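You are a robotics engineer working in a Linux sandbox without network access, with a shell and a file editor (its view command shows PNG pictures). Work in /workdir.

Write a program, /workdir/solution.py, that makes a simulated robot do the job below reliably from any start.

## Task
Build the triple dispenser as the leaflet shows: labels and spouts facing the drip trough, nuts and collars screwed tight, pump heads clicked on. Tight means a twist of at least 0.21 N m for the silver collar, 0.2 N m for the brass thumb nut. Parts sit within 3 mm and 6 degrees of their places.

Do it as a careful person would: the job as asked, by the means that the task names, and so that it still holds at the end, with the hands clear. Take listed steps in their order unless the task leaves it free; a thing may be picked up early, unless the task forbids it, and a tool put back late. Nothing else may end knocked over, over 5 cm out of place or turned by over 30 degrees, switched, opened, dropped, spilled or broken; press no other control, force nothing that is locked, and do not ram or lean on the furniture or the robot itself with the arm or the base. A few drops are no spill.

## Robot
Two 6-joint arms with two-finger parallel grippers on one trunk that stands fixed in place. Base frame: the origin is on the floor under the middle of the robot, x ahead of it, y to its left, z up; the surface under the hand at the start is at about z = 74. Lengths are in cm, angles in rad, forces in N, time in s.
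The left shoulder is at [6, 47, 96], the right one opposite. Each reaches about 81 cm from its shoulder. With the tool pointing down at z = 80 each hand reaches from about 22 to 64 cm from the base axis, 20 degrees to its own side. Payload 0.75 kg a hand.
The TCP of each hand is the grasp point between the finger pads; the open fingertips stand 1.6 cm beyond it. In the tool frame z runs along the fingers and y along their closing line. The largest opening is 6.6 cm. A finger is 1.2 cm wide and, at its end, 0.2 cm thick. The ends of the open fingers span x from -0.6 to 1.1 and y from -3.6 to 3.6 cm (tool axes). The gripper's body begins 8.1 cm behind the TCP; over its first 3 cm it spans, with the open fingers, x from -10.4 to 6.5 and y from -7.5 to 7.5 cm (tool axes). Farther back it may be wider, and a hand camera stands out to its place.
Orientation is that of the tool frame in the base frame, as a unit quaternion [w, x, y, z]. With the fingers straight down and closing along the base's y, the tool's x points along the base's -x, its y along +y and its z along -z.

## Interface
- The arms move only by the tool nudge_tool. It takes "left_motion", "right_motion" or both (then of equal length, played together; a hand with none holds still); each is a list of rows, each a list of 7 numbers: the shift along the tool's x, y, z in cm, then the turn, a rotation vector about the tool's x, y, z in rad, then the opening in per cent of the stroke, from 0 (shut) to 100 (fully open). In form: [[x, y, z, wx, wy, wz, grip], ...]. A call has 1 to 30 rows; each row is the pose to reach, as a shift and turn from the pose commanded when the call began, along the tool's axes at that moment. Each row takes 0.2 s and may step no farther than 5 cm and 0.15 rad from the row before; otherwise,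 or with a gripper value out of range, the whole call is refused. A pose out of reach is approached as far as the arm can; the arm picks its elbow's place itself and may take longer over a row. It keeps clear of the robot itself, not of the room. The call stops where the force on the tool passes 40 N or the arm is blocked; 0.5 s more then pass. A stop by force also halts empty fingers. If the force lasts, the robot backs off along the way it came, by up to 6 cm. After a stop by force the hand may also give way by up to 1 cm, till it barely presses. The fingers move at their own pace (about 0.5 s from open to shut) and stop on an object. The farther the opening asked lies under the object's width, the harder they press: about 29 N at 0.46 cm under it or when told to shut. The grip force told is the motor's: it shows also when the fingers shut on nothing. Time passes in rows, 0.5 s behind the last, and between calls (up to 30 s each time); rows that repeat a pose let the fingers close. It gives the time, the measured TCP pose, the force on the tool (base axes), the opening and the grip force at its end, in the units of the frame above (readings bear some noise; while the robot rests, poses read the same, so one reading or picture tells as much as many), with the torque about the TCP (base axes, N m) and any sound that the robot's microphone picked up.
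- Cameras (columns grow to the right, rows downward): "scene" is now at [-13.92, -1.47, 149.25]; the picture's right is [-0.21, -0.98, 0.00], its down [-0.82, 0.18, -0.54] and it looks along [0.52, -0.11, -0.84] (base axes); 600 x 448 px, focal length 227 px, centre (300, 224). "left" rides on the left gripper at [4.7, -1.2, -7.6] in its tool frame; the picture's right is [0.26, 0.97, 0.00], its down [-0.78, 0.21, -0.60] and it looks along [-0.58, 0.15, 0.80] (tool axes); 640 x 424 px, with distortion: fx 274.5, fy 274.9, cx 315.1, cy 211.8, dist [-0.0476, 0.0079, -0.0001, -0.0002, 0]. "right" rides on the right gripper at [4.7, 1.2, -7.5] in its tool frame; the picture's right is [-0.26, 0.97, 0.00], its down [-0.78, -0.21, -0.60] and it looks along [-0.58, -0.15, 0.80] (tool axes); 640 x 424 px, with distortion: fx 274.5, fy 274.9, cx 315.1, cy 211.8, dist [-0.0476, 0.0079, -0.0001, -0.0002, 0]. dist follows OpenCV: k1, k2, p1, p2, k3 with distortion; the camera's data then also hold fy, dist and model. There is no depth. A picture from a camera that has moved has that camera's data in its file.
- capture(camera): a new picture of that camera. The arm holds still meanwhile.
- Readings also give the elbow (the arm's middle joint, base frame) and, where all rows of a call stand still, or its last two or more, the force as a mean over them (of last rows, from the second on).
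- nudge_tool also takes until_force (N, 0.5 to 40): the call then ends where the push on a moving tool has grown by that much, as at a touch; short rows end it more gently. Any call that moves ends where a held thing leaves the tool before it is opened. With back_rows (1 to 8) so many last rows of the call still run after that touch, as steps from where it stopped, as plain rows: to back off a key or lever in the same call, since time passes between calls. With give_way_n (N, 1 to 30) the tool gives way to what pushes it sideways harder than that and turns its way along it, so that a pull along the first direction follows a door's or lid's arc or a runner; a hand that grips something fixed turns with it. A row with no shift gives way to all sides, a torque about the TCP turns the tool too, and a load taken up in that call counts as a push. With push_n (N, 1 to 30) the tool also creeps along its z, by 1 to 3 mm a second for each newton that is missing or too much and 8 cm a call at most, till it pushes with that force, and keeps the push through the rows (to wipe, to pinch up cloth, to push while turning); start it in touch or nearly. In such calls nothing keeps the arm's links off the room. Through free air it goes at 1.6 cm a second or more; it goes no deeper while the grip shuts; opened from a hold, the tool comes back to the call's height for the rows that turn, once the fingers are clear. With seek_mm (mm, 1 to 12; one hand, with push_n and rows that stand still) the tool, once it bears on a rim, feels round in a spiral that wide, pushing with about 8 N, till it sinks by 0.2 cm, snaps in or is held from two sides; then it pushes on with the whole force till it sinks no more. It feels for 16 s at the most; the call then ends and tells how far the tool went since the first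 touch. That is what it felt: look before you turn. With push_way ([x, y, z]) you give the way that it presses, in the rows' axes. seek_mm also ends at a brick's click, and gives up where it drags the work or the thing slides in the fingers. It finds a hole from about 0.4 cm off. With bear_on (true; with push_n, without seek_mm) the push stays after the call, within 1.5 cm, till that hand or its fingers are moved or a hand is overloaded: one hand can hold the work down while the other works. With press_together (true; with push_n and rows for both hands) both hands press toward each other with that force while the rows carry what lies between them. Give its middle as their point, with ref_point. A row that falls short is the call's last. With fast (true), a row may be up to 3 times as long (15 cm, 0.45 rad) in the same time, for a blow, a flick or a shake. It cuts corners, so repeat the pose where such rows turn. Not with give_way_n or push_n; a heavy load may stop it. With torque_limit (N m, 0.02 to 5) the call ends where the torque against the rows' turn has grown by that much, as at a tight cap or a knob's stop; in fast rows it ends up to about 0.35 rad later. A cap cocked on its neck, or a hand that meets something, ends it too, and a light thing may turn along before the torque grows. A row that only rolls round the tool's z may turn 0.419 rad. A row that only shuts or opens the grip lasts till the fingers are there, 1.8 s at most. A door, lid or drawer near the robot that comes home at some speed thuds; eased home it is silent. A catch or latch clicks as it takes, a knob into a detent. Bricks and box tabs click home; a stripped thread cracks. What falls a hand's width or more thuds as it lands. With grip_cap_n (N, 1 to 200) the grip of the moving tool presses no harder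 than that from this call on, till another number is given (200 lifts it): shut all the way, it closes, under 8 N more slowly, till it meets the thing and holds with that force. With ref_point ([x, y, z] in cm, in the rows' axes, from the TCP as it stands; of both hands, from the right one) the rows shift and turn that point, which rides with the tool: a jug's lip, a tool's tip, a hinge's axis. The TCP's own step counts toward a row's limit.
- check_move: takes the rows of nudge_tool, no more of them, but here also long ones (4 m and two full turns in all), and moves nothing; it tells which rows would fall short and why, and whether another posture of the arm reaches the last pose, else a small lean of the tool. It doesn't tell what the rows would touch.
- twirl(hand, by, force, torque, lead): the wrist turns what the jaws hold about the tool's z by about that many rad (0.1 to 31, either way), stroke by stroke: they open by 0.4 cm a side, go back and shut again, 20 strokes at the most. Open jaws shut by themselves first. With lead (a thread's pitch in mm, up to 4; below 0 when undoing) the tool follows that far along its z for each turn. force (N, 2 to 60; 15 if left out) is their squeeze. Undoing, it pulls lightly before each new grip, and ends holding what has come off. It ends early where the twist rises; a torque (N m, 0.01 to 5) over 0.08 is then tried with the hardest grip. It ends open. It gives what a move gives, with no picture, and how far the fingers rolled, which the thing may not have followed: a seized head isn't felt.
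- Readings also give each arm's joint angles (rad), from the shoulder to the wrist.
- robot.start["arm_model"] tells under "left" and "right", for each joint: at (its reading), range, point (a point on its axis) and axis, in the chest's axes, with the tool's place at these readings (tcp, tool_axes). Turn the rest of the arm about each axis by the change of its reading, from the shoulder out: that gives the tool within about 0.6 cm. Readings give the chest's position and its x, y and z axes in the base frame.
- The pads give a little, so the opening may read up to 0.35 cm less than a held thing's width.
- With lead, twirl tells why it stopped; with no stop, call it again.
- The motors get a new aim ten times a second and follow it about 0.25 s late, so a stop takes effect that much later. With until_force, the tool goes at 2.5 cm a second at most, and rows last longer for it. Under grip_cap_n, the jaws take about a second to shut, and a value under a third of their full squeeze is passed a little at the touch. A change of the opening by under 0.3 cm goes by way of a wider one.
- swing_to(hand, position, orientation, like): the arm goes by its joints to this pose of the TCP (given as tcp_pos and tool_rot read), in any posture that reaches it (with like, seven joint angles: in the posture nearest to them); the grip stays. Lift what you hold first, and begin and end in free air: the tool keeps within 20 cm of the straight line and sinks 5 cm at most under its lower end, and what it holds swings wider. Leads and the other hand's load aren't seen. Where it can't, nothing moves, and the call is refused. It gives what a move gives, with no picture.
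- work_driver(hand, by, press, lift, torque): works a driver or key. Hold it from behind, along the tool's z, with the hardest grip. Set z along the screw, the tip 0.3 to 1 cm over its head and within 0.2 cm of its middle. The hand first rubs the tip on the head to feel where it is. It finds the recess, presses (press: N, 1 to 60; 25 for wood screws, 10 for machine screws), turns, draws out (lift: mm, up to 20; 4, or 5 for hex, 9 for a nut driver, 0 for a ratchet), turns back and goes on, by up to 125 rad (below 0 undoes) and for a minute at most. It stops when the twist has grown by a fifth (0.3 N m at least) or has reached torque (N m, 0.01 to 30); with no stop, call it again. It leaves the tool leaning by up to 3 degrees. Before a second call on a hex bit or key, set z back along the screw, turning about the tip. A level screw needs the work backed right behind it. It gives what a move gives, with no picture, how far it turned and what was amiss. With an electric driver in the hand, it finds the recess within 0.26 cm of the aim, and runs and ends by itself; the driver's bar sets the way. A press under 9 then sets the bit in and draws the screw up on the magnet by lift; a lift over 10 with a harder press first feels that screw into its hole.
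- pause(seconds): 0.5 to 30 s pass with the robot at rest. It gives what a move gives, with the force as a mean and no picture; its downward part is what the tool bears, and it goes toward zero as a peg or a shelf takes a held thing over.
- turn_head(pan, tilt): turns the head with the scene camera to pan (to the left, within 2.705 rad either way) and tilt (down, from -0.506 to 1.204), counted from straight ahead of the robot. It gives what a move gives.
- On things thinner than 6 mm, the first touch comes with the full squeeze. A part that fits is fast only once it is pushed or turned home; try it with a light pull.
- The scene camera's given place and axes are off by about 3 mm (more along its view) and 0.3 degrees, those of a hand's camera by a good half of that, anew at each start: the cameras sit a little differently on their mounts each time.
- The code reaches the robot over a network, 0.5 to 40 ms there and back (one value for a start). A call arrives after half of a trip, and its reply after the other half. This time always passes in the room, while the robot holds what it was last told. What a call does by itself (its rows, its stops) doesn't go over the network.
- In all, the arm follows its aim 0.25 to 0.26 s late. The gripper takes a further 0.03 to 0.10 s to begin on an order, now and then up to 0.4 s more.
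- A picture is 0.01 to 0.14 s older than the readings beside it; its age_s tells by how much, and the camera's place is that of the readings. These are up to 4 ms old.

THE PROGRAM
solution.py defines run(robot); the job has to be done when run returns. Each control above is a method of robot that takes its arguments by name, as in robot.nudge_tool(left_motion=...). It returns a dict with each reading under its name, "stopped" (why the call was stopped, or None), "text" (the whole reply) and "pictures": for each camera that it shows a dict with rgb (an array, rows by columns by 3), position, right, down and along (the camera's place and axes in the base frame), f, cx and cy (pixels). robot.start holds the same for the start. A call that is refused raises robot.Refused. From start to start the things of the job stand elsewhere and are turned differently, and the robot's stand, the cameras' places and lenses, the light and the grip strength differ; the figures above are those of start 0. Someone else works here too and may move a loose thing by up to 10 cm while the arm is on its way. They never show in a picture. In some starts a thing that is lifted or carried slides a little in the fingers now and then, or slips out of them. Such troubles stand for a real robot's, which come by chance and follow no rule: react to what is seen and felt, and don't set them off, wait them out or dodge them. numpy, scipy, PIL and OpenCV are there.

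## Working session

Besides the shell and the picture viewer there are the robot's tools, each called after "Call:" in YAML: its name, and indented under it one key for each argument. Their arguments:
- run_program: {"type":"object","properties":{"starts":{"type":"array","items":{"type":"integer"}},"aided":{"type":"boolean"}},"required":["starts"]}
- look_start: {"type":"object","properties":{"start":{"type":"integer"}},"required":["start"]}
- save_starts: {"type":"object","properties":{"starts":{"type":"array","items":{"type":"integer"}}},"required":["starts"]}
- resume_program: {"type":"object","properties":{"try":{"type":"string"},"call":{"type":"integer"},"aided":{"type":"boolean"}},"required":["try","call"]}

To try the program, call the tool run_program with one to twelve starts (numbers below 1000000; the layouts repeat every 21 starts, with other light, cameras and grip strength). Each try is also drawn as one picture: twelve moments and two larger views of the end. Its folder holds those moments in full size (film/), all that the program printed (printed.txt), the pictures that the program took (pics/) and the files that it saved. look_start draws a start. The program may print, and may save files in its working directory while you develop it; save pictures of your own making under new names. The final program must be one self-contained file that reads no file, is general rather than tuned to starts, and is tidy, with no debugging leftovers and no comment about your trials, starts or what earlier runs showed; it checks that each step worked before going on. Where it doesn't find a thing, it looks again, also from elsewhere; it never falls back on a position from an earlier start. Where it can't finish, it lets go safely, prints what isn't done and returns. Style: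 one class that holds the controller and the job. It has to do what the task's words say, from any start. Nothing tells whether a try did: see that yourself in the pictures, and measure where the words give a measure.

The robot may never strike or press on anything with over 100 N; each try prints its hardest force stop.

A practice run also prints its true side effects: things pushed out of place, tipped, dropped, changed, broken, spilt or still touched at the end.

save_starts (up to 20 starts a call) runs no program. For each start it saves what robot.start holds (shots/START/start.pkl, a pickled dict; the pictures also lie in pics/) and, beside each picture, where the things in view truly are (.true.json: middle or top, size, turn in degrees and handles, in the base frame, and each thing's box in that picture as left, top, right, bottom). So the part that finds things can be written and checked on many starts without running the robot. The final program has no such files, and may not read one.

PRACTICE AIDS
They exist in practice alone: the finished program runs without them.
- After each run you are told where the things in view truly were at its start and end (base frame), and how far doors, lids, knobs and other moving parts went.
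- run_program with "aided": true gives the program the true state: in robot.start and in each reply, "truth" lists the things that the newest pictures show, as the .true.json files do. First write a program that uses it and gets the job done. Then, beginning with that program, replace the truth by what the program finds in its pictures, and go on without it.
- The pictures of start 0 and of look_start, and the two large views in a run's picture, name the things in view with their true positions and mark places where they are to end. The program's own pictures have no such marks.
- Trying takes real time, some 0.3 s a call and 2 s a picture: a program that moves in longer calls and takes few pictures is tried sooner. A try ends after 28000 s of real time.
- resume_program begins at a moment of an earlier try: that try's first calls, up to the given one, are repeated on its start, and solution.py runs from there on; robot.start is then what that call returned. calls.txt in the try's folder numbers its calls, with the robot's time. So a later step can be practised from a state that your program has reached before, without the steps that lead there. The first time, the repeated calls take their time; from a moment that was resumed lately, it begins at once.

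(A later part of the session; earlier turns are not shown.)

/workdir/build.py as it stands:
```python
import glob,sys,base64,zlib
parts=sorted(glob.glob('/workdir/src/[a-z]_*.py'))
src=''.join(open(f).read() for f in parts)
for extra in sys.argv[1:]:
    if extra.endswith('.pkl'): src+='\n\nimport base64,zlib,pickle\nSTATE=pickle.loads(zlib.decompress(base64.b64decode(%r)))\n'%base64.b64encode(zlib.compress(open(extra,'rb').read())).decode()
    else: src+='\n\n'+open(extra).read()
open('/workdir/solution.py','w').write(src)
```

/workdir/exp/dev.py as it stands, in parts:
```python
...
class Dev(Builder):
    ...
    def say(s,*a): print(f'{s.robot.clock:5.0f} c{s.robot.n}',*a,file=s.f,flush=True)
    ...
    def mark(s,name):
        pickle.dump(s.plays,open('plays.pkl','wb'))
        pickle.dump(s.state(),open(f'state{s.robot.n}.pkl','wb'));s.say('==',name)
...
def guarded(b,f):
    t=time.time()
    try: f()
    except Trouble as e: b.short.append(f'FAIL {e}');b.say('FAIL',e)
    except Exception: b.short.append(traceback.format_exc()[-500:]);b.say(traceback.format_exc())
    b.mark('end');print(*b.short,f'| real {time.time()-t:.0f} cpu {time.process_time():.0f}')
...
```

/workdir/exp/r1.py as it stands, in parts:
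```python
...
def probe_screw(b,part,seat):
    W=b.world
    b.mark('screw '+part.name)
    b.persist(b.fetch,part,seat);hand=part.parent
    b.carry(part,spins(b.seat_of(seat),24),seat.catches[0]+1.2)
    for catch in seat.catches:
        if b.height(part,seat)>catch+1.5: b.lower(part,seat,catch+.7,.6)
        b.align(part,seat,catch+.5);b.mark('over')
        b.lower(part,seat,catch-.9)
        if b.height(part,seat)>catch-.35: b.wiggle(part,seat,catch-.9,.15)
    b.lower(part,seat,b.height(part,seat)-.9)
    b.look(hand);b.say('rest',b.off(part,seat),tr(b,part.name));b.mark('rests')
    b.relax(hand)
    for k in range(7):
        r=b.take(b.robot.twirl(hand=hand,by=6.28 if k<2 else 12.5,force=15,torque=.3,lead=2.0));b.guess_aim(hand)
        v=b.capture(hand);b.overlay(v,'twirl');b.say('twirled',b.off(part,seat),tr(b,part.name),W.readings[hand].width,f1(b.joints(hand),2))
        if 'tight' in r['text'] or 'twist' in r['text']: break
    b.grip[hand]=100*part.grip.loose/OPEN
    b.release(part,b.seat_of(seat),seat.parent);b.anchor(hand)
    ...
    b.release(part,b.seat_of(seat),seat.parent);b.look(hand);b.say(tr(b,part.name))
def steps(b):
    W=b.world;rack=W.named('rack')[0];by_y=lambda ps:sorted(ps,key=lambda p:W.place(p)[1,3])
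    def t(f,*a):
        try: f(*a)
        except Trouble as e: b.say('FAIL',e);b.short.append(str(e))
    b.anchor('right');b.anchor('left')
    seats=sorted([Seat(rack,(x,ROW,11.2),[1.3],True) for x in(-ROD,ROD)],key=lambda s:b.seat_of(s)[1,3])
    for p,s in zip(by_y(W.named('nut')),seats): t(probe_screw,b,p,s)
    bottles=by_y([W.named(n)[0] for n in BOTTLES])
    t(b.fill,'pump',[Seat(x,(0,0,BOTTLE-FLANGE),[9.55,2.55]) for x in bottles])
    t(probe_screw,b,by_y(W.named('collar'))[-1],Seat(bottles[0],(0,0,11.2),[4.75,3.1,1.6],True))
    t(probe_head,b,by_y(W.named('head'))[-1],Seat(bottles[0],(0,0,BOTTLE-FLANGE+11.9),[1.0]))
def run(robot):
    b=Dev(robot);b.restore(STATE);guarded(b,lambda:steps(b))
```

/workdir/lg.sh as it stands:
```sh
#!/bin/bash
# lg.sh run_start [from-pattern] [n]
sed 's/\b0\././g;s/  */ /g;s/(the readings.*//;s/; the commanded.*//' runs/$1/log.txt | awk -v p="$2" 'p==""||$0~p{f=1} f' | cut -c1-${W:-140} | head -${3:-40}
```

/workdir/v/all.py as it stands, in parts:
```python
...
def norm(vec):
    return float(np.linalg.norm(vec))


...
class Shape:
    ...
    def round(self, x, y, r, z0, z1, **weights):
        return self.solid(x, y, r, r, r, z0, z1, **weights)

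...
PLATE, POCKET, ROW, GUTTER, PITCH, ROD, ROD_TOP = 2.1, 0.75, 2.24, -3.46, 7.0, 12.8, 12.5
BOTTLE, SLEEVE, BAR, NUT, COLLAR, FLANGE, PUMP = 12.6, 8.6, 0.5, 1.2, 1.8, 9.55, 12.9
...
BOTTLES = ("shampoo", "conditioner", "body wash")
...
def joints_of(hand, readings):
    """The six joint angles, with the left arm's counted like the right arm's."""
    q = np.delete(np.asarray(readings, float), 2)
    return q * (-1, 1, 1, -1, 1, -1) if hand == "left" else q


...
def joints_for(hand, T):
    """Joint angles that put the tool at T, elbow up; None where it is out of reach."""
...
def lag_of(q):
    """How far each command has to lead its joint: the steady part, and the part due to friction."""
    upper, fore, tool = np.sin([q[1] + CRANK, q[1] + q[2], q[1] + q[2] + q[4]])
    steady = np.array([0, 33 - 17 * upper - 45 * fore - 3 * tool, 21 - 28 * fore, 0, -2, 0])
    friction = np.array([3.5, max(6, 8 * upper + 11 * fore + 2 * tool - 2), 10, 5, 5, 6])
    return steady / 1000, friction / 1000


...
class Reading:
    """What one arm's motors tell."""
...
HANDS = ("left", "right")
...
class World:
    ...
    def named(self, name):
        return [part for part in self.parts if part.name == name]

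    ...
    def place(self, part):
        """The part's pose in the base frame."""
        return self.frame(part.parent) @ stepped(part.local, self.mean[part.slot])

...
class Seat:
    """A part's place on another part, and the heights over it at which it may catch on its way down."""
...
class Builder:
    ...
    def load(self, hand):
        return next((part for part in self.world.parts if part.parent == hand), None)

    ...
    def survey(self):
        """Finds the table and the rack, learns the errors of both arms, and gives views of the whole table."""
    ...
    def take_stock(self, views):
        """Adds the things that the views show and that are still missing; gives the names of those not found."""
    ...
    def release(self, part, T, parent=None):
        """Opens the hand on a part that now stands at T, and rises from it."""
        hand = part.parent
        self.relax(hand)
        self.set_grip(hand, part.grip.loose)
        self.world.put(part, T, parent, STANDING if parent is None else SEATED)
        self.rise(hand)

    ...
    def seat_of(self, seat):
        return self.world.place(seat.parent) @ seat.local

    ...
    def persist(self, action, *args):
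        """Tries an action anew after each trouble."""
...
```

```bash
cd /workdir; ls runs/012_start11 | head -30 | tr '\n' ' '; head -3 runs/012_start11/calls.txt; sed -n '440,450p' runs/012_start11/calls.txt; W=260 ./lg.sh 012_start11 "" 50
```

```text
calls.txt film film.png log.txt o001.jpg o002.jpg o003.jpg o004.jpg o005.jpg o006.jpg o007.jpg o008.jpg o009.jpg o010.jpg o011.jpg o012.jpg o013.jpg o014.jpg o015.jpg o016.jpg o017.jpg o018.jpg o019.jpg o020.jpg o021.jpg o022.jpg o023.jpg o024.jpg o025.jpg o026.jpg 1 0.8 s swing_to
2 4.2 s nudge_tool
3 4.2 s capture
440 668.0 s nudge_tool
441 668.7 s nudge_tool
442 668.7 s capture
443 671.1 s nudge_tool
444 672.9 s nudge_tool
445 673.8 s nudge_tool
446 675.3 s nudge_tool
447 676.9 s nudge_tool
448 677.6 s swing_to
449 678.4 s swing_to
450 682.5 s nudge_tool
 678 c449 == screw nut
 678 c449 grasp nut left 7 [55.8 38.9 74.0]
 682 c451 look#1 l nut True - rack [4.4 1.7 .0]-1 
 685 c453 look#2 l nut True - rack [4.4 1.7 .0]-1 
 689 c457 width 2.43
 699 c461 look#3 l nut True - rack [4.4 1.7 .0]-1 in [-.09 .01 1.09] 
 706 c465 down nut [24.8 7.2 74.0]
 706 c465 grasp nut right 0 [24.8 7.2 74.0]
 719 c469 look#4 r nut True - rack [4.4 1.7 .0]-1 
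 721 c471 look#5 r nut True - rack [4.4 1.7 .0]-1 
 727 c478 width 2.48
 734 c481 look#6 r nut True - rack [4.4 1.7 .0]-1 in [-.07 -.04 .79] 
 740 c489 look#7 r nut True - rack [4.4 1.7 .0]-1 in [-.11 -.04 .77] 
 744 c492 look#8 r nut True - rack [4.4 1.7 .0]-1 in [-.09 -.04 .81] 
 744 c492 aligned [.02 -.00 1.79][-.5 -.4 .0]
 744 c492 == over
 747 c493 lower .40 [.03 -.07 .32][.2 -.0 .0]
 748 c494 lower -.58 [.13 -.29 -.66][-.6 -.5 .0]
 748 c495 look#9 r nut True - rack [4.4 1.7 .0]-1 in [-.03 -.05 .79] 
 748 c495 rest [.08 -.30 -.62][-.7 .0 .0] []
 748 c495 == rests
 772 c497 ! twirl the grip shut on nothing
 772 c497 TEXT {'hand': 'right', 'by': 6.28, 'force': 15, 'torque': .3, 'lead': 2.0} ['stops so far: 4, the hardest at 40 N', 'fingers rolled: 2.618', 'strokes: 2', 'stopped: the grip shut on nothing']
 772 c498 twirled [.64 -.49 -.94][-1.5 -2.4 .0] [] .01 [.80 .30 1.87 -.09 .94 -.54]
 774 c499 ! twirl the jaws are shut, and hold nothing
 774 c499 TEXT {'hand': 'right', 'by': 6.28, 'force': 15, 'torque': .3, 'lead': 2.0} ['stops so far: 4, the hardest at 40 N', 'fingers rolled: .0', 'strokes: 0', 'stopped: the jaws are shut, and hold nothing']
 774 c500 twirled [.63 -.50 -.96][-1.5 -2.4 .0] [] .01 [.80 .30 1.87 -.09 .94 -.54]
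 777 c501 ! twirl the jaws are shut, and hold nothing
 777 c501 TEXT {'hand': 'right', 'by': 12.5, 'force': 15, 'torque': .3, 'lead': 2.0} ['stops so far: 4, the hardest at 40 N', 'fingers rolled: .0', 'strokes: 0', 'stopped: the jaws are shut, and hold nothing']
 777 c502 twirled [.63 -.51 -.98][-1.5 -2.4 .0] [] .01 [.80 .30 1.87 -.09 .94 -.54]
 779 c503 ! twirl the jaws are shut, and hold nothing
 779 c503 TEXT {'hand': 'right', 'by': 12.5, 'force': 15, 'torque': .3, 'lead': 2.0} ['stops so far: 4, the hardest at 40 N', 'fingers rolled: .0', 'strokes: 0', 'stopped: the jaws are shut, and hold nothing']
 779 c504 twirled [.62 -.51 -.99][-1.5 -2.4 .0] [] .01 [.80 .30 1.87 -.09 .94 -.54]
 781 c505 ! twirl the jaws are shut, and hold nothing
 781 c505 TEXT {'hand': 'right', 'by': 12.5, 'force': 15, 'torque': .3, 'lead': 2.0} ['stops so far: 4, the hardest at 40 N', 'fingers rolled: .0', 'strokes: 0', 'stopped: the jaws are shut, and hold nothing']
 781 c506 twirled [.60 -.53 -.99][-1.5 -2.2 .0] [] .01 [.80 .31 1.87 -.08 .94 -.55]
 783 c507 ! twirl the jaws are shut, and hold nothing
 783 c507 TEXT {'hand': 'right', 'by': 12.5, 'force': 15, 'torque': .3, 'lead': 2.0} ['stops so far: 4, the hardest at 40 N', 'fingers rolled: .0', 'strokes: 0', 'stopped: the jaws are shut, and hold nothing']
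 783 c508 twirled [.59 -.53 -1.02][-1.6 -2.1 .0] [] .01 [.80 .31 1.87 -.08 .94 -.55]
 786 c509 ! twirl the jaws are shut, and hold nothing
 786 c509 TEXT {'hand': 'right', 'by': 12.5, 'force': 15, 'torque': .3, 'lead': 2.0} ['stops so far: 4, the hardest at 40 N', 'fingers rolled: .0', 'strokes: 0', 'stopped: the jaws are shut, and hold nothing']
 786 c510 twirled [.59 -.54 -1.03][-1.6 -2.1 .0] [] .01 [.80 .31 1.87 -.08 .94 -.55]
 791 c514 == screw nut
 791 c514 grasp nut left 0 [36.9 42.8 74.0]
 794 c516 look#17 l nut True - rack [4.4 1.7 .0]-1 
 796 c517 ! nudge_tool stopped in row 7 (left hand): the force on the tool passed its limit at 49 N 
 796 c518 look#18 l nut True - rack [4.4 1.7 .0]-1 
 798 c519 ! nudge_tool stopped in row 5 (left hand): the force on the tool passed its limit at 44 N 
 799 c520 ! nudge_tool stopped in row 5 (left hand): the force on the tool passed its limit at 45 N 
 808 c527 TROUBLE the nut was not caught
```

```bash
cd /workdir; cat devlib.py; cat > t20.py <<'E'
from devlib import *
import pickle
P=pickle.load(open('runs/012_start11/plays.pkl','rb'))
print(len(P))
np.set_printoptions(linewidth=200,precision=1,suppress=True)
f=lambda v:' '.join(f'{x:5.1f}' for x in v)
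k=0
for p in P:
    if p['stop'] or p['aims'][-1] is None or p['a0'] is None: continue
    a=p['aims'][-1];q=p['q'];st,fr=lag_of(q)
    if p['t']>880 and p['t']<960 and p['h']=='right':
        print(f"{p['t']:4.0f} {p['fn'][-2][:5]:5}{p['fn'][-3][:5]:5}{len(p['aims']):2}",'dA',f(np.clip((a-p['a0'])*1e3,-99,99)),'|dq',f(np.clip((q-p['q0'])*1e3,-99,99)),'|lag',f((a-q-st)*1e3))
E
python3 t20.py | cut -c1-150 | head -50
```

```text
import pickle,json,sys,glob
_src=''.join(open(f).read() for f in sorted(glob.glob('/workdir/src/[a-z]_*.py')))
exec(compile(_src,'/workdir/v/all.py','exec'))
open('/workdir/v/all.py','w').write(_src)
298
 900 follotrave13 dA  99.0  99.0 -99.0   0.3 -99.0  99.0 |dq  99.0  99.0 -99.0   5.0 -99.0  99.0 |lag   2.0  16.0  -4.1  -4.9   6.8   3.8
 902 follograsp 6 dA   4.4  33.8  72.0  -9.1 -89.6   9.8 |dq   7.1  32.7  63.8 -11.4 -83.9  11.1 |lag  -0.7  16.5   3.6  -2.7   1.1   2.5
 904 follosettl 2 dA   0.0 -35.2 -11.2  -8.5  -2.0   7.0 |dq   0.8  -5.2  -0.4  -4.5  -2.0  10.1 |lag  -1.5 -13.4  -7.2  -6.7   1.1  -0.6
 905 trim settl 1 dA   0.0  -0.0   0.0  -8.9  -2.5   5.1 |dq   0.5  -0.3  -8.3 -12.9  -0.6   1.7 |lag  -2.0 -13.0   1.2  -2.7  -0.8   2.8
 906 trim settl 1 dA   0.0   0.0   0.0  -1.8  18.4   3.9 |dq  -0.6   0.2  -3.2  -2.9  19.3   7.7 |lag  -1.4 -13.1   4.4  -1.5  -1.6  -1.1
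 906 trim settl 1 dA  -0.0  -0.0   0.0  26.8  -4.1 -13.1 |dq   0.9  -1.5   3.1  19.9 -10.9  -9.6 |lag  -2.4 -11.7   1.3   5.4   5.2  -4.6
 907 trim settl 1 dA  -0.0   0.0   0.0 -27.1  -0.9  12.8 |dq  -0.7   0.2  -0.6 -16.4   1.4   7.1 |lag  -1.6 -11.9   1.9  -5.4   2.8   1.1
 908 graspgrasp 3 dA   0.0   0.0   0.0   0.0   0.0   0.0 |dq   0.4  -1.4   2.1  -2.3  -4.6   1.0 |lag  -2.1 -10.5  -0.2  -3.0   7.5   0.1
 912 follorise 14 dA   0.0 -17.7 -99.0   0.0  99.0   0.0 |dq  -1.2 -43.8 -99.0   0.3  99.0  -0.0 |lag  -0.9  16.4 -10.4  -3.3  10.4   0.1
 919 follotrave12 dA  99.0 -99.0  99.0   0.0 -99.0  99.0 |dq  99.0 -99.0  99.0  -0.4 -99.0  99.0 |lag   0.9  10.6   7.9   1.1   1.0  -0.5
 921 follosettl 2 dA -15.1  20.6 -27.8  23.2  19.6 -12.2 |dq  -7.9  19.7 -17.1  17.8  15.0 -10.0 |lag  -6.3  11.7  -2.7   6.5   5.5  -2.7
 922 trim settl 1 dA   0.0   0.0  -0.0 -16.4   5.7  -0.0 |dq  -3.1   3.1  -5.1  -5.5  13.5  -4.7 |lag  -3.2   8.6   2.3  -4.4  -2.3   2.0
 923 trim settl 1 dA   0.0  -0.0  -0.0  19.2   0.2   0.3 |dq  -3.0   0.4  -1.3  15.2   0.1   0.6 |lag  -0.1   8.2   3.6  -0.4  -2.1   1.8
 923 trim settl 1 dA   0.0  -0.0  -0.0 -10.9  -0.9  -8.0 |dq   0.8   0.4   0.7  -7.3  -2.0  -7.7 |lag  -1.0   7.9   2.9  -4.0  -1.0   1.5
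 924 trim settl 1 dA   0.0  -0.0   0.0   0.0  -1.2   6.6 |dq   0.3  -0.7   0.9  -0.8  -6.4   4.8 |lag  -1.3   8.5   2.0  -3.2   4.3   3.2
 925 trim settl 1 dA  -0.0   0.0   0.0   0.0   1.1   1.5 |dq  -0.2   0.8  -0.9   0.0   0.1   1.6 |lag  -1.0   7.8   2.9  -3.2   5.3   3.2
 926 trim settl 1 dA   0.0   0.0   0.0  -0.0   3.2   0.0 |dq  -0.5   0.0   0.3   0.9   1.4  -0.5 |lag  -0.6   7.8   2.6  -4.1   7.1   3.7
 928 follosettl 1 dA   8.0   6.4   8.4 -11.2   0.0   7.2 |dq   5.2   2.8   2.1 -10.5   5.0   5.8 |lag   2.3  11.3   8.9  -4.8   2.1   5.1
 929 trim settl 1 dA   0.0  -0.0   0.0  11.7  -3.8   0.0 |dq   1.8   2.1   2.7   5.6   1.5   4.2 |lag   0.4   9.2   6.2   1.4  -3.1   1.0
 930 trim settl 1 dA  -0.0  -0.0   0.0 -12.0  -6.6  -3.8 |dq  -0.4   0.1   1.2 -11.8  -6.5  -2.2 |lag   0.8   9.2   5.0   1.1  -3.1  -0.6
 930 trim settl 1 dA   0.0  -0.0  -0.0   7.9  -2.7   0.0 |dq   0.5  -0.6   0.8  -0.0  -4.7  -1.3 |lag   0.3   9.8   4.2   9.1  -1.2   0.7
 931 trim settl 1 dA  -0.0   0.0   0.0   3.1   0.0   5.1 |dq  -0.2   0.1   0.1   9.0  -0.2   3.6 |lag   0.5   9.7   4.1   3.1  -1.0   2.1
 932 trim settl 1 dA  -0.0   0.0  -0.0  -7.4   0.0  -5.3 |dq   0.5   0.0   0.2  -0.9  -2.0  -2.0 |lag   0.0   9.7   3.8  -3.3   1.0  -1.1
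 932 trim settl 1 dA   0.0   0.0   0.0  -1.9   7.0  -0.0 |dq  -0.8   0.6   0.8   0.8   0.3  -2.7 |lag   0.8   9.1   3.0  -6.0   7.7   1.6
 935 follosettl 1 dA -10.0   5.1 -19.0  -0.0  10.8  -3.8 |dq  -6.0   1.0  -6.7  -5.5   8.4  -1.2 |lag  -3.2  13.2  -9.3  -0.5  10.1  -1.0
 936 trim settl 1 dA  -0.0   0.0   0.0  15.6   0.0  -5.1 |dq  -0.4  -0.3  -3.0  10.7   2.5  -1.8 |lag  -2.8  13.6  -6.2   4.4   7.7  -4.3
 937 follolower 5 dA   8.3   5.4  52.7 -14.1 -52.9  11.7 |dq   5.4   9.6  31.4  -8.8 -40.9   4.8 |lag   0.1   9.3  14.9  -1.0  -4.3   2.6
 940 follolower10 dA   0.0  40.9  99.0   7.7 -99.0  -6.8 |dq   0.7  37.6  99.0   3.3 -99.0   2.7 |lag  -0.7  11.5   5.3   3.5   1.0  -6.9
 943 follolower 5 dA   0.0  19.2  26.5  -0.0 -40.6   0.0 |dq  -0.3  16.4  28.1   4.2 -40.0 -11.8 |lag  -0.4  13.9   3.4  -0.7   0.4   4.9
 944 follolower 2 dA   0.0  11.1  16.4  -8.1 -27.1  -0.2 |dq   0.1  15.7   5.4  -5.8 -18.3  -0.5 |lag  -0.5   9.3  14.2  -3.1  -8.4   5.2
 945 follolower 5 dA   0.0  17.9  22.1   8.8 -39.3   0.0 |dq   0.7  -5.0  12.7  -0.1 -52.4   6.4 |lag  -1.2  32.1  23.5   5.8   4.8  -1.2
 951 wigglwiggl24 dA   3.3 -22.6 -12.6   0.7  -6.4   4.0 |dq  -3.9  -1.1   5.0   7.6  -3.0  -0.3 |lag   6.0  10.5   5.9  -1.1   1.4   3.1
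 954 follotrave11 dA  -1.8 -71.4 -99.0 -10.7  99.0 -15.3 |dq   5.0 -71.6 -99.0  -9.5  99.0 -10.5 |lag  -0.7  12.5   1.9  -2.4   1.7  -1.7
 957 follosettl 3 dA  -8.8 -51.3  69.1  16.0 -88.6  -7.1 |dq  -7.9 -26.5  67.0  10.7 -86.2  -9.8 |lag  -1.6 -12.7   4.0   2.9  -0.7   0.9
 957 trim settl 1 dA   0.0  -0.0   0.0   4.0  -1.2   0.0 |dq  -0.9  -1.8   3.4   7.2  -5.0  -1.6 |lag  -0.7 -10.9   0.6  -0.3   3.2   2.5
 958 trim settl 1 dA   0.0   0.0   0.0  -5.5  -0.0   0.0 |dq   0.5   0.5  -1.1  -1.8   1.5   0.7 |lag  -1.2 -11.5   1.7  -4.0   1.7   1.8
```

```bash
cd /workdir; cat exp/fric2.py; ls runs; ls runs/00[3-9]* | grep -v png | tr '\n' ' ' | cut -c1-1200; ls *.py | tr '\n' ' '
```

```text
import pickle,time
def quat(R):
    x,y,z,w=Rotation.from_matrix(R).as_quat(); return [float(w),float(x),float(y),float(z)]
def run(robot):
    log=[];cmd={};t0=time.time()
    def rec(tag,r):
        for h in cmd: log.append(dict(h=h,tag=tag,cmd=cmd[h].copy(),r={k:v for k,v in r.items() if k not in('pictures','truth','text')}))
    def swing(h,T):
        r=robot.swing_to(hand=h,position=T[:3,3].tolist(),orientation=quat(T[:3,:3]));cmd[h]=T.copy();rec('swing',r)
    def goj(q,tag,hold=0):
        n=int(np.ceil(max(np.abs(q-joints_for('right',cmd['right'])).max()/.045,1)));mv={}
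        for h in ('left','right'):
            qq=q*(-1,1,1,-1,1,-1) if h=='left' else q
            q0=joints_for(h,cmd[h]);rows=[]
            for k in list(range(1,n+1))+[n]*hold:
                T=tool_at(h,q0+(qq-q0)*k/n);D=inv(cmd[h])@T;rows.append([*map(float,D[:3,3]),*map(float,turn_of(D[:3,:3])),100])
            cmd[h]=T;mv[h+'_motion']=rows
        rec(tag,robot.nudge_tool(**mv))
    def P(r,z,tilt,side=0): return joints_for('right',pose((6+r,-47,z),turn((np.radians(side),0,0))@turn((0,-np.radians(tilt),0))@DOWN))
    swing('left',pose((40,47,105),DOWN));swing('right',pose((40,-47,105),DOWN))
    rng=np.random.default_rng(0)
    goj(P(45,95,0),'far')
    for k in range(10): goj(P(45,95,0),'still')
    for k in range(4): rec('pause',robot.pause(seconds=1))
    for s in (1,-1):
        for k in range(22): goj(joints_for('right',cmd['right'])+s*np.array([.001,.002,-.002,.001,.001,.001]),'creep')
    for r,z,t,sd in [(45,95,0,0),(35,95,0,0),(25,95,0,0),(28,103,0,0),(40,105,0,0),(50,100,0,0),(53,94,0,0),(56,93,0,0),(58,95,15,0),(50,95,25,0),(62,95,25,0),(66,98,40,0),(55,100,40,0),(45,98,20,25),(38,98,-20,0),(25,100,0,0)]:
        q=P(r,z,t,sd);goj(q,'far')
        for k in range(5):
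            sg=rng.choice([-1,1],6) if k%2==0 else -sg
            goj(q+sg*[.015,.035,.035,.02,.02,.02],'rand',hold=1)
    for r,z,t,sd in [(25,82,0,0),(20,80,0,0)]:
        q=P(r,z,t,sd);q[0]=-.5;goj(P(25,98,0)+[-.5,0,0,0,0,0],'far');goj(q,'far')
        for k in range(5):
            sg=rng.choice([-1,1],6) if k%2==0 else -sg
            goj(q+sg*[.015,.035,.035,.02,.02,.02],'rand',hold=1)
    pickle.dump(log,open('mv.pkl','wb'));print(time.time()-t0)
002_start1
003_start0
004_start0
005_start0
006_start0
007_start0
007_start3
008_start1
008_start10
008_start12
008_start14
008_start15
008_start18
008_start3
008_start5
009_start10
009_start14
009_start15
009_start3
010_start0
010_start1
010_start10
010_start12
010_start14
010_start15
010_start3
010_start6
011_start11
011_start4
011_start9
012_start11
runs/003_start0: calls.txt film pics printed.txt solution.py  runs/004_start0: calls.txt film log.pkl pics printed.txt solution.py  runs/005_start0: calls.txt film log.pkl mv.pkl pics printed.txt solution.py  runs/006_start0: calls.txt film log.pkl pics printed.txt solution.py  runs/007_start0: calls.txt film mv.pkl pics printed.txt solution.py  runs/007_start3: calls.txt film mv.pkl pics printed.txt solution.py  runs/008_start1: calls.txt film log.pkl pics printed.txt solution.py  runs/008_start10: calls.txt film log.pkl pics printed.txt solution.py  runs/008_start12: calls.txt film log.pkl pics printed.txt solution.py  runs/008_start14: calls.txt film log.pkl pics printed.txt solution.py  runs/008_start15: calls.txt film log.pkl pics printed.txt solution.py  runs/008_start18: calls.txt film log.pkl pics printed.txt solution.py  runs/008_start3: calls.txt film log.pkl pics printed.txt solution.py  runs/008_start5: calls.txt film log.pkl pics printed.txt solution.py  runs/009_start10: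 calls.txt film log.pkl pics printed.txt solution.py  runs/009_start14: calls.txt film log.pkl pics printed.txt solution.py  runs/009_start15: calls.txt film log.pkl pics printed.txt solution.py  runs/
ba.py build.py cam.py devlib.py dry.py ov.py sheet.py show.py solution.py t1.py t10.py t11.py t12.py t13.py t14.py t15.py t16.py t17.py t18.py t1shapes.py t2.py t20.py t3.py t4.py t5.py t6.py t7.py t8.py t9.py 
```

```bash
cd /workdir; cat > t21.py <<'E'
from devlib import *
L=pickle.load(open('runs/007_start0/mv.pkl','rb'))
f=lambda v:' '.join(f'{x:5.1f}' for x in v)
k=0
for e in L:
    if e['h']!='right': continue
    k+=1
    if k>48: break
    r=Reading('right',e['r']);a=joints_for('right',e['cmd']);c=joints_of('right',e['r']['right_joint angles'])
    if k==2: q0=r.joints;print(e['r']['right_tool_rot'],e['r']['right_tcp_pos'],e['r']['right_joint angles'])
    if k>1 and (k<24 or k%2): print(e['tag'][:2],f((a-r.joints)*1e3),'|',f((r.joints-q0)*1e3),'|',' '.join(f'{x:2.0f}' for x in (c-r.joints)*1e3))
E
python3 t21.py
```

```text
[-0.012, -0.001, 1.0, 0.0] [50.54, -46.89, 94.33] [0.002, 0.356, 0.0, 1.475, 0.0, 1.335, 0.0]
fa  -2.5  -6.4 -13.4  -0.0  -4.3  -0.4 |   0.0   0.0   0.0   0.0   0.0   0.0 | -0  0 -1 -0  2 -0
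st  -2.2  -6.8 -13.0  -0.0  -2.2  -0.2 |  -0.2   0.4  -0.3  -0.0  -2.1  -0.2 | -0  2 -3 -0  4 -2
st  -1.8  -7.9 -10.4  -0.0  -3.8   0.2 |  -0.7   1.5  -3.0  -0.0  -0.5  -0.7 |  0  1 -0 -0  2 -2
st  -1.8  -8.1  -9.6  -0.0  -4.3   0.2 |  -0.7   1.7  -3.7  -0.0   0.0  -0.7 |  0  0  0 -0  2 -2
st  -1.8  -7.1 -11.2  -0.0  -1.7   0.2 |  -0.7   0.7  -2.2  -0.0  -2.5  -0.7 |  0  1 -3 -0  2 -2
st  -1.8  -7.7  -9.9  -0.0  -2.4   0.2 |  -0.7   1.3  -3.4  -0.0  -1.8  -0.7 |  0  1 -2 -0  1 -2
st  -1.6  -8.0  -9.4  -0.0  -2.6   0.4 |  -0.9   1.6  -3.9  -0.0  -1.7  -0.9 |  0  0 -1 -0  1 -2
st  -1.8  -8.1  -9.6  -0.0  -2.3   0.2 |  -0.7   1.7  -3.7  -0.0  -2.0  -0.7 |  0  0 -2 -0  2 -2
st  -1.8  -8.3  -8.9  -0.0  -2.8   0.2 |  -0.7   1.9  -4.5  -0.0  -1.5  -0.7 |  0  0 -1 -0  1 -2
st  -1.8  -8.7  -8.4  -0.0  -3.0   0.2 |  -0.7   2.3  -5.0  -0.0  -1.3  -0.7 |  0 -0 -1 -0  1 -2
st  -1.6  -9.0  -7.9  -0.0  -3.1   0.4 |  -0.9   2.6  -5.5  -0.0  -1.1  -0.9 |  0  1 -1 -0  1 -2
pa  -1.6  -9.7  -6.8  -0.0  -3.5   0.4 |  -0.9   3.3  -6.5  -0.0  -0.7  -0.9 |  0  1  0 -0  0 -2
pa  -1.6 -10.1  -5.4  -0.0  -4.5   0.4 |  -0.9   3.8  -8.0  -0.0   0.2  -0.9 |  0  0  2 -0 -1 -2
pa  -1.3 -10.8  -4.4  -0.0  -4.8   0.7 |  -1.1   4.4  -9.0  -0.0   0.6  -1.1 |  1 -0  1 -0 -1 -1
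pa  -1.3 -11.1  -3.8  -0.0  -5.0   0.7 |  -1.1   4.7  -9.5  -0.0   0.8  -1.1 |  1 -1  1 -0 -1 -1
cr  -0.3  -9.1  -5.8   1.0  -4.0   1.7 |  -1.1   4.7  -9.5  -0.0   0.8  -1.1 |  1 -1  1 -0 -1 -1
cr   0.7  -7.5  -7.3   2.0  -3.2   2.7 |  -1.1   5.1 -10.0  -0.0   0.9  -1.1 |  1 -1  2 -0 -1 -1
cr   1.2  -4.6 -11.1   3.0   0.6   3.2 |  -0.7   4.2  -8.3  -0.0  -1.9  -0.7 |  0 -0 -0 -0  1 -2
cr   1.3  -2.6 -13.1   4.0   1.6   3.3 |   0.2   4.2  -8.3  -0.0  -1.9   0.2 |  0 -0 -0 -0  1 -1
cr   1.5  -6.6 -15.1   0.8   2.7   4.5 |   1.1  10.2  -8.3   4.1  -1.9   0.1 | -1  1 -0  1  2 -1
cr   2.5  -4.9 -16.5   1.8   3.5   5.5 |   1.1  10.5  -8.8   4.1  -1.7   0.1 | -1  1 -1  1  1 -1
cr   2.1  -5.5 -14.2   2.8   2.7   5.2 |   2.4  13.1 -13.2   4.2   0.1   1.4 | -2  1 -0  1  2 -2
cr   2.6  -2.2 -17.1   4.8   4.3   7.6 |   4.0  13.8 -14.2   4.2   0.4   0.9 | -1  0 -1  1  1  1
cr   3.1  -3.5 -15.6   0.4   0.2   1.7 |   5.4  19.2 -19.8  10.5   6.5   8.9 |  1 -0 -1 -1  0 -0
cr   3.2  -1.6 -17.8   2.3   2.5  -0.2 |   7.4  21.2 -21.6  10.6   6.3  12.8 | -1  2 -3 -1  2 -1
cr   3.6  -1.5 -17.7   4.3   4.3   0.3 |   8.9  25.1 -25.6  10.7   6.4  14.3 |  1  1 -1 -1  2 -1
cr   4.0  -5.2 -12.4   2.1  -1.2   1.5 |  10.6  32.8 -34.9  14.9  13.9  15.0 |  1  2 -3  1  2  1
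cr   3.4  -5.0 -13.2   4.0   1.4   1.0 |  13.2  36.6 -38.1  15.0  13.3  17.6 |  0  1 -2  1  2 -2
cr   2.8  -5.7 -12.2   5.9   1.2   2.4 |  15.7  41.3 -43.2  15.1  15.6  18.1 | -1 -1 -0  1  2 -2
cr   2.6  -6.6 -10.4   5.9   0.3   2.2 |  16.0  42.2 -45.0  15.1  16.5  18.4 | -1 -0  2  1  1 -2
cr   0.6  -9.5  -7.7   3.9   0.5   0.2 |  16.0  41.1 -43.6  15.1  14.2  18.4 |  1  1 -2  1  3 -2
cr  -1.4 -13.4  -3.5   1.9  -1.8  -1.8 |  16.0  41.0 -43.8  15.1  14.5  18.4 | -1  1 -2  1  3 -2
cr   0.3 -18.6   2.6  -0.0  -6.8  -2.1 |  12.2  42.2 -46.0  15.0  17.5  16.7 | -1 -0  1  1  0 -1
cr  -0.6 -22.3  -0.5   2.0  -6.0  -4.0 |  11.2  41.9 -38.8  10.9  14.8  16.5 | -2  0  1  1  1 -3
```

```bash
cd /workdir; cat dry.py | head -40; ls shots | tr '\n' ' '; python3 - <<'E'
import json,glob
for s in range(20):
    f=glob.glob(f'/workdir/shots/{s}/pics/*scene.true.json')
    if not f: continue
    t=json.load(open(f[0]));t=t if isinstance(t,list) else t.get('things',t)
    g=lambda n:[(*[round(v) for v in x['centre'][:2]],round(x['yaw'])) for x in t if x['name']==n]
    print(s,g('dispenser rack'),g('lock bar'))
E
```

```text
import os;os.environ['OMP_NUM_THREADS']=os.environ['OPENBLAS_NUM_THREADS']='1'
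from t8 import *
import time,traceback
class Dry(Builder):
    """kinematic dry run of the planner"""
    def __init__(s,n):
        s.world=W=World();s.aim={};s.grip={h:100. for h in HANDS};s.learned={h:np.zeros((2,6)) for h in HANDS};s.out=[];s.rows=0
        for h in HANDS: s.jump(h,parked(h))
        tr={}
        for f in glob.glob(f'shots/{n}/pics/*.true.json'):
            d=json.load(open(f));d=d if isinstance(d,list) else d.get('things',d)
            for t in d: tr[(t['name'],tuple(np.round(t['centre'],0)))]=t
        ws=sorted(f for k in range(n,400,21) for f in glob.glob(f'runs/*_start{k}/world.pkl'))
        seen=pickle.load(open(ws[-1],'rb')) if ws else []
        its=items_of(list(tr.values()));W.table=np.array([[22,-62],[22,62],[100,62],[100,-62.]])
        for k,T,_ in seen:
            if k=='table': W.table=T
            elif k=='leaflet' or k in('nut','collar','head','sleeve') and not any(norm(gap(T,X)[:2])<2 for _,X in its) and sum(a==k for a,_ in its)<STOCK[k!='nut'][k]: its.append((k,T))
        P=[T for k,T in its if k=='pump'];mid=np.mean([T[:3,3] for T in P],0);st=W.add(KINDS['stand'],standing(*mid[:2],yaw_of(P[0])))
        for k,T in its:
            if k not in('pump','leaflet'): T[2,3]=TABLE+1.4*(k=='bar')
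            p=W.add(KINDS[k],T,st if k=='pump' else None);p.faces[0]=3
            if k=='bar': W.add(KINDS['rest'],shifted(T,-1.4*UP))
    def jump(s,h,T,w=None):
        r=Reading.__new__(Reading);r.pose=T;r.joints=joints_for(h,T);r.width=s.grip[h]*OPEN/100 or (s.want if w is None else w);s.world.note(h,r);s.aim[h]=T
    def drive(s,h,targets,learn=True,**o): s.jump(h,tool_at(h,targets[-1]));s.rows+=len(targets)+3;return dict(stopped=None)
    def play(s,h,aims,**o): s.jump(h,s.world.readings[h].pose);s.rows+=6
    def look(s,h,part=None): s.rows+=1;return True
    def grasp(s,part,hold,source):
        s.want=hold.grip.width;s.out.append(f'{part.name[:4]}:{hold.hand[0]}{hold.pitch}');super().grasp(part,hold,source)
    def set_down(s,part,poses): super().set_down(part,poses);s.out[-1]+='>'+str(s.world.place(part)[:2,3].round().astype(int).tolist()).replace(' ','')
    def recover(s,t): raise t
    def screw(s,part,seat): s.release(part,s.seat_of(seat),seat.parent)
if __name__=='__main__':
    for n in map(int,sys.argv[1:]):
        b=Dry(n);t=time.process_time()
        try: b.assemble()
        except Trouble as e: b.out.append('!!! '+str(e))
        print(n,*b.out,f'| {b.rows*.2:.0f}s cpu {time.process_time()-t:.0f}',flush=True)
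0 1 10 11 12 13 14 15 16 17 18 19 2 3 4 5 6 7 8 9 0 [(44, -12, -90)] [(63, -7, -89)]
1 [(52, 4, -92)] [(66, 7, -88)]
2 [(46, 7, -92)] [(58, 7, -83)]
3 [(46, -13, 83)] [(61, -13, -90)]
4 [(45, 6, -93)] [(59, 9, -100)]
5 [(53, -1, -93)] [(68, -15, -91)]
6 [(48, -1, -87)] [(61, -5, -89)]
7 [(47, 4, -93)] [(61, 9, -85)]
8 [(46, -9, -86)] [(60, -3, -83)]
9 [(52, 2, -95)] [(64, 7, -90)]
10 [(47, -5, 95)] [(64, -2, -85)]
11 [(46, 3, 83)] [(61, 8, -97)]
12 [(42, 6, 101)] [(59, 4, -85)]
13 [(48, 0, -96)] [(62, -3, -78)]
14 [(47, -6, -92)] [(59, -2, -87)]
15 [(48, 1, -94)] [(62, 4, -94)]
16 [(42, -12, -100)] [(60, -8, -90)]
17 [(44, -9, -97)] [(60, -7, -92)]
18 [(53, 0, -89)] [(65, 4, -89)]
19 [(44, -8, -89)] [(55, -9, -86)]
```

```bash
cd /workdir; python3 - <<'E'
s=open('exp/r1.py').read()
a=s.index('def steps(b):')
s=s[:a]+'''def steps(b):
    b.take_stock(b.survey());b.mark('stock')
    W=b.world;rack=W.named('rack')[0];by_y=lambda ps:sorted(ps,key=lambda p:W.place(p)[1,3]);right=lambda ss:min(ss,key=lambda s:b.seat_of(s)[1,3])
    def t(f,*a):
        try: f(*a)
        except Trouble as e:
            b.say('FAIL',e);b.short.append(str(e))
            for h in HANDS:
                if b.load(h): p=b.load(h);b.release(p,W.place(p))
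    bottle=by_y([W.named(n)[0] for n in BOTTLES])[0];bottle.faces[:]=(3,-1,-1,-1)
    b.persist(b.fit,bottle,right([Seat(rack,(k*PITCH,ROW,POCKET),[PLATE-POCKET]) for k in(-1,1)]))
    b.persist(b.fit,by_y(W.named('pump'))[-1],Seat(bottle,(0,0,BOTTLE-FLANGE),[9.55,2.55]))
    near=lambda n:min(W.named(n),key=lambda p:norm(W.place(p)[:2,3]-(38,-35)))
    t(probe_screw,b,near('collar'),Seat(bottle,(0,0,11.2),[4.75,3.1,1.6],True))
    t(probe_head,b,near('head'),Seat(bottle,(0,0,BOTTLE-FLANGE+11.9),[1.0]))
    b.persist(b.fit,near('sleeve'),right([Seat(rack,(x,ROW,PLATE),[ROD_TOP-PLATE]) for x in(-ROD,ROD)]))
    t(probe_screw,b,near('nut'),right([Seat(rack,(x,ROW,11.2),[1.3],True) for x in(-ROD,ROD)]))
def run(robot):
    b=Dev(robot);guarded(b,lambda:steps(b))
'''
s=s.replace("if 'tight' in r['text'] or 'twist' in r['text']: break","if r['stopped'] or 'tight' in r['text'] or 'twist' in r['text']: break").replace('range(7)','range(5)')
open('exp/r2.py','w').write(s)
E
python3 build.py exp/dev.py exp/r2.py
```

```text
(no output)
```

Call:
run_program:
  starts: [0,16,17]
  aided: true

```text
start 0: the program ran to its end; ended at 716 s after 261 calls; force stops 0; side effects: none; picture: runs/013_start0/film.png
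truly, at the start (base frame, cm): dispenser rack middle [43.5, -12.2, 80.2], turned -90.0 degrees; shampoo bottle middle [41.1, 8.0, 80.3], turned -99.0 degrees; white pump middle [55.4, -35.7, 81.5], turned 86.0 degrees; conditioner bottle middle [67.8, 19.1, 80.3], turned -175.0 degrees; white pump middle [55.0, -41.2, 81.5], turned 86.0 degrees; body wash bottle middle [43.3, 37.8, 80.3], turned -125.0 degrees; white pump middle [54.5, -46.6, 81.5], turned 86.0 degrees; spacer sleeve middle [34.4, 33.1, 78.3], turned 102.0 degrees; spacer sleeve middle [47.5, 24.7, 78.3], turned 85.0 degrees; lock bar middle [63.0, -7.0, 75.6], turned -89.0 degrees; drip trough middle [30.8, -12.3, 75.3], turned -87.0 degrees; drip grid middle [31.3, -33.9, 75.7], turned -106.0 degrees; silver collar middle [57.1, -27.0, 74.9], turned -100.0 degrees; black pump head middle [64.5, -32.5, 75.0], turned 179.0 degrees; silver collar middle [42.0, -52.9, 74.9], turned -157.0 degrees; black pump head middle [32.5, -52.5, 75.0], turned -21.0 degrees
truly, at the end (base frame, cm): dispenser rack middle [42.9, -12.4, 80.2], turned -93.0 degrees; shampoo bottle middle [45.0, -13.3, 78.6], turned -93.0 degrees; conditioner bottle middle [67.8, 19.1, 80.3], turned -175.0 degrees; body wash bottle middle [43.3, 37.8, 80.3], turned -125.0 degrees; white pump middle [54.5, -46.6, 81.5], turned 86.0 degrees; spacer sleeve middle [34.4, 33.1, 78.3], turned 102.0 degrees; spacer sleeve middle [44.4, -25.3, 80.5], turned 79.0 degrees; lock bar middle [63.0, -7.0, 75.6], turned -89.0 degrees; drip trough middle [30.8, -12.3, 75.3], turned -87.0 degrees; drip grid middle [31.3, -33.9, 75.7], turned -106.0 degrees; silver collar middle [57.1, -27.0, 74.9], turned -100.0 degrees; black pump head middle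 [64.5, -32.5, 75.0], turned 179.0 degrees; silver collar middle [42.0, -52.9, 74.9], turned -157.0 degrees; black pump head middle [32.5, -52.5, 75.0], turned -21.0 degrees; silver collar middle [45.4, -7.5, 77.8], turned -3.0 degrees; black pump head middle [43.7, -23.9, 77.2], turned 119.0 degrees
~ sh <the pump was not caught> pu sl | real 1155 cpu 78

start 16: the program ran to its end; ended at 772 s after 373 calls; force stops 0; side effects: none; picture: runs/013_start16/film.png
truly, at the start (base frame, cm): dispenser rack middle [42.3, -12.2, 80.2], turned -100.0 degrees; shampoo bottle middle [51.6, 12.0, 80.3], turned 67.0 degrees; white pump middle [58.8, -29.8, 81.5], turned 98.0 degrees; conditioner bottle middle [31.8, 19.7, 80.3], turned 101.0 degrees; white pump middle [59.6, -35.3, 81.5], turned 98.0 degrees; body wash bottle middle [41.7, 14.5, 80.3], turned 9.0 degrees; white pump middle [60.3, -40.7, 81.5], turned 98.0 degrees; spacer sleeve middle [33.2, 27.9, 78.3], turned 68.0 degrees; spacer sleeve middle [43.3, 22.5, 78.3], turned 94.0 degrees; lock bar middle [59.5, -8.0, 75.6], turned -90.0 degrees; drip trough middle [29.5, -9.0, 75.3], turned 95.0 degrees; drip grid middle [37.8, -55.9, 75.7], turned 165.0 degrees; silver collar middle [38.1, -33.8, 74.9], turned -159.0 degrees; black pump head middle [33.0, -44.3, 75.0], turned -104.0 degrees; silver collar middle [51.1, -36.9, 74.9], turned 141.0 degrees; black pump head middle [60.4, -53.1, 75.0], turned 36.0 degrees
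truly, at the end (base frame, cm): dispenser rack middle [42.1, -12.2, 80.2], turned -100.0 degrees; shampoo bottle middle [50.0, -20.7, 78.2], turned -99.0 degrees; conditioner bottle middle [31.8, 19.7, 80.3], turned 101.0 degrees; white pump middle [59.4, -34.7, 81.5], turned 97.0 degrees; body wash bottle middle [41.7, 14.5, 80.3], turned 9.0 degrees; white pump middle [60.2, -40.1, 81.5], turned 97.0 degrees; spacer sleeve middle [33.2, 27.9, 78.3], turned 68.0 degrees; spacer sleeve middle [42.0, -25.3, 80.5], turned 68.0 degrees; lock bar middle [59.5, -8.0, 75.6], turned -90.0 degrees; drip trough middle [29.5, -9.0, 75.3], turned 95.0 degrees; drip grid middle [37.8, -55.9, 75.7], turned 165.0 degrees; silver collar middle [55.7, -21.6, 77.0], turned -86.0 degrees; black pump head middle [40.1, -19.7, 76.2], turned -82.0 degrees; silver collar middle [51.1, -36.9, 74.9], turned 141.0 degrees; black pump head middle [60.4, -53.1, 75.0], turned 36.0 degrees; silver collar middle [31.5, -34.6, 74.9], turned -145.0 degrees
sh <the pump was not caught> <the pump was not caught> <the pump was not caught> <the pump was not caught> <the pump was not caught> pu sl | real 1290 cpu 100

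start 17: the program ran to its end; ended at 572 s after 387 calls; force stops 1, the hardest at 50 N; side effects: rack nut on the floor; picture: runs/013_start17/film.png
truly, at the start (base frame, cm): dispenser rack middle [44.1, -9.0, 80.2], turned -97.0 degrees; shampoo bottle middle [41.3, 18.7, 80.3], turned 160.0 degrees; white pump middle [58.0, -28.8, 81.5], turned 87.0 degrees; conditioner bottle middle [30.4, 11.7, 80.3], turned -152.0 degrees; white pump middle [57.7, -34.3, 81.5], turned 87.0 degrees; body wash bottle middle [61.1, 15.1, 80.3], turned 103.0 degrees; white pump middle [57.4, -39.8, 81.5], turned 87.0 degrees; spacer sleeve middle [40.6, 37.9, 78.3], turned 102.0 degrees; spacer sleeve middle [44.3, 30.0, 78.3], turned 101.0 degrees; lock bar middle [59.7, -6.8, 75.6], turned -92.0 degrees; drip trough middle [30.6, -4.6, 75.3], turned -90.0 degrees; drip grid middle [35.0, -37.4, 75.7], turned 22.0 degrees; silver collar middle [31.0, -19.2, 74.9], turned -78.0 degrees; black pump head middle [41.0, -51.6, 75.0], turned -52.0 degrees; silver collar middle [49.4, -30.6, 74.9], turned 41.0 degrees; black pump head middle [50.9, -41.1, 75.0], turned -178.0 degrees
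truly, at the end (base frame, cm): dispenser rack middle [44.2, -9.0, 80.2], turned -97.0 degrees; shampoo bottle middle [41.3, 18.7, 80.3], turned 160.0 degrees; white pump middle [34.8, -15.2, 76.2], turned 87.0 degrees; conditioner bottle middle [45.6, -16.1, 81.1], turned 83.0 degrees; white pump middle [57.7, -34.5, 81.5], turned 83.0 degrees; body wash bottle middle [61.1, 15.1, 80.3], turned 103.0 degrees; white pump middle [57.4, -40.0, 81.5], turned 85.0 degrees; spacer sleeve middle [40.6, 37.9, 78.3], turned 102.0 degrees; spacer sleeve middle [44.9, -22.0, 80.5], turned 35.0 degrees; lock bar middle [59.7, -6.8, 75.6], turned -92.0 degrees; drip trough middle [30.6, -4.6, 75.3], turned -90.0 degrees; drip grid middle [35.0, -37.4, 75.7], turned 22.0 degrees; silver collar middle [31.0, -19.2, 74.9], turned -78.0 degrees; black pump head middle [40.6, -51.8, 75.0], turned -47.0 degrees; silver collar middle [50.3, -48.0, 75.7], turned 147.0 degrees; black pump head middle [43.9, -15.9, 90.7], turned -97.0 degrees
co <the pump was not caught> ~ ~ ~ <the pump does not go in> ~ pu ~ sl <the nut cannot be brought to its place> | real 973 cpu 105
```

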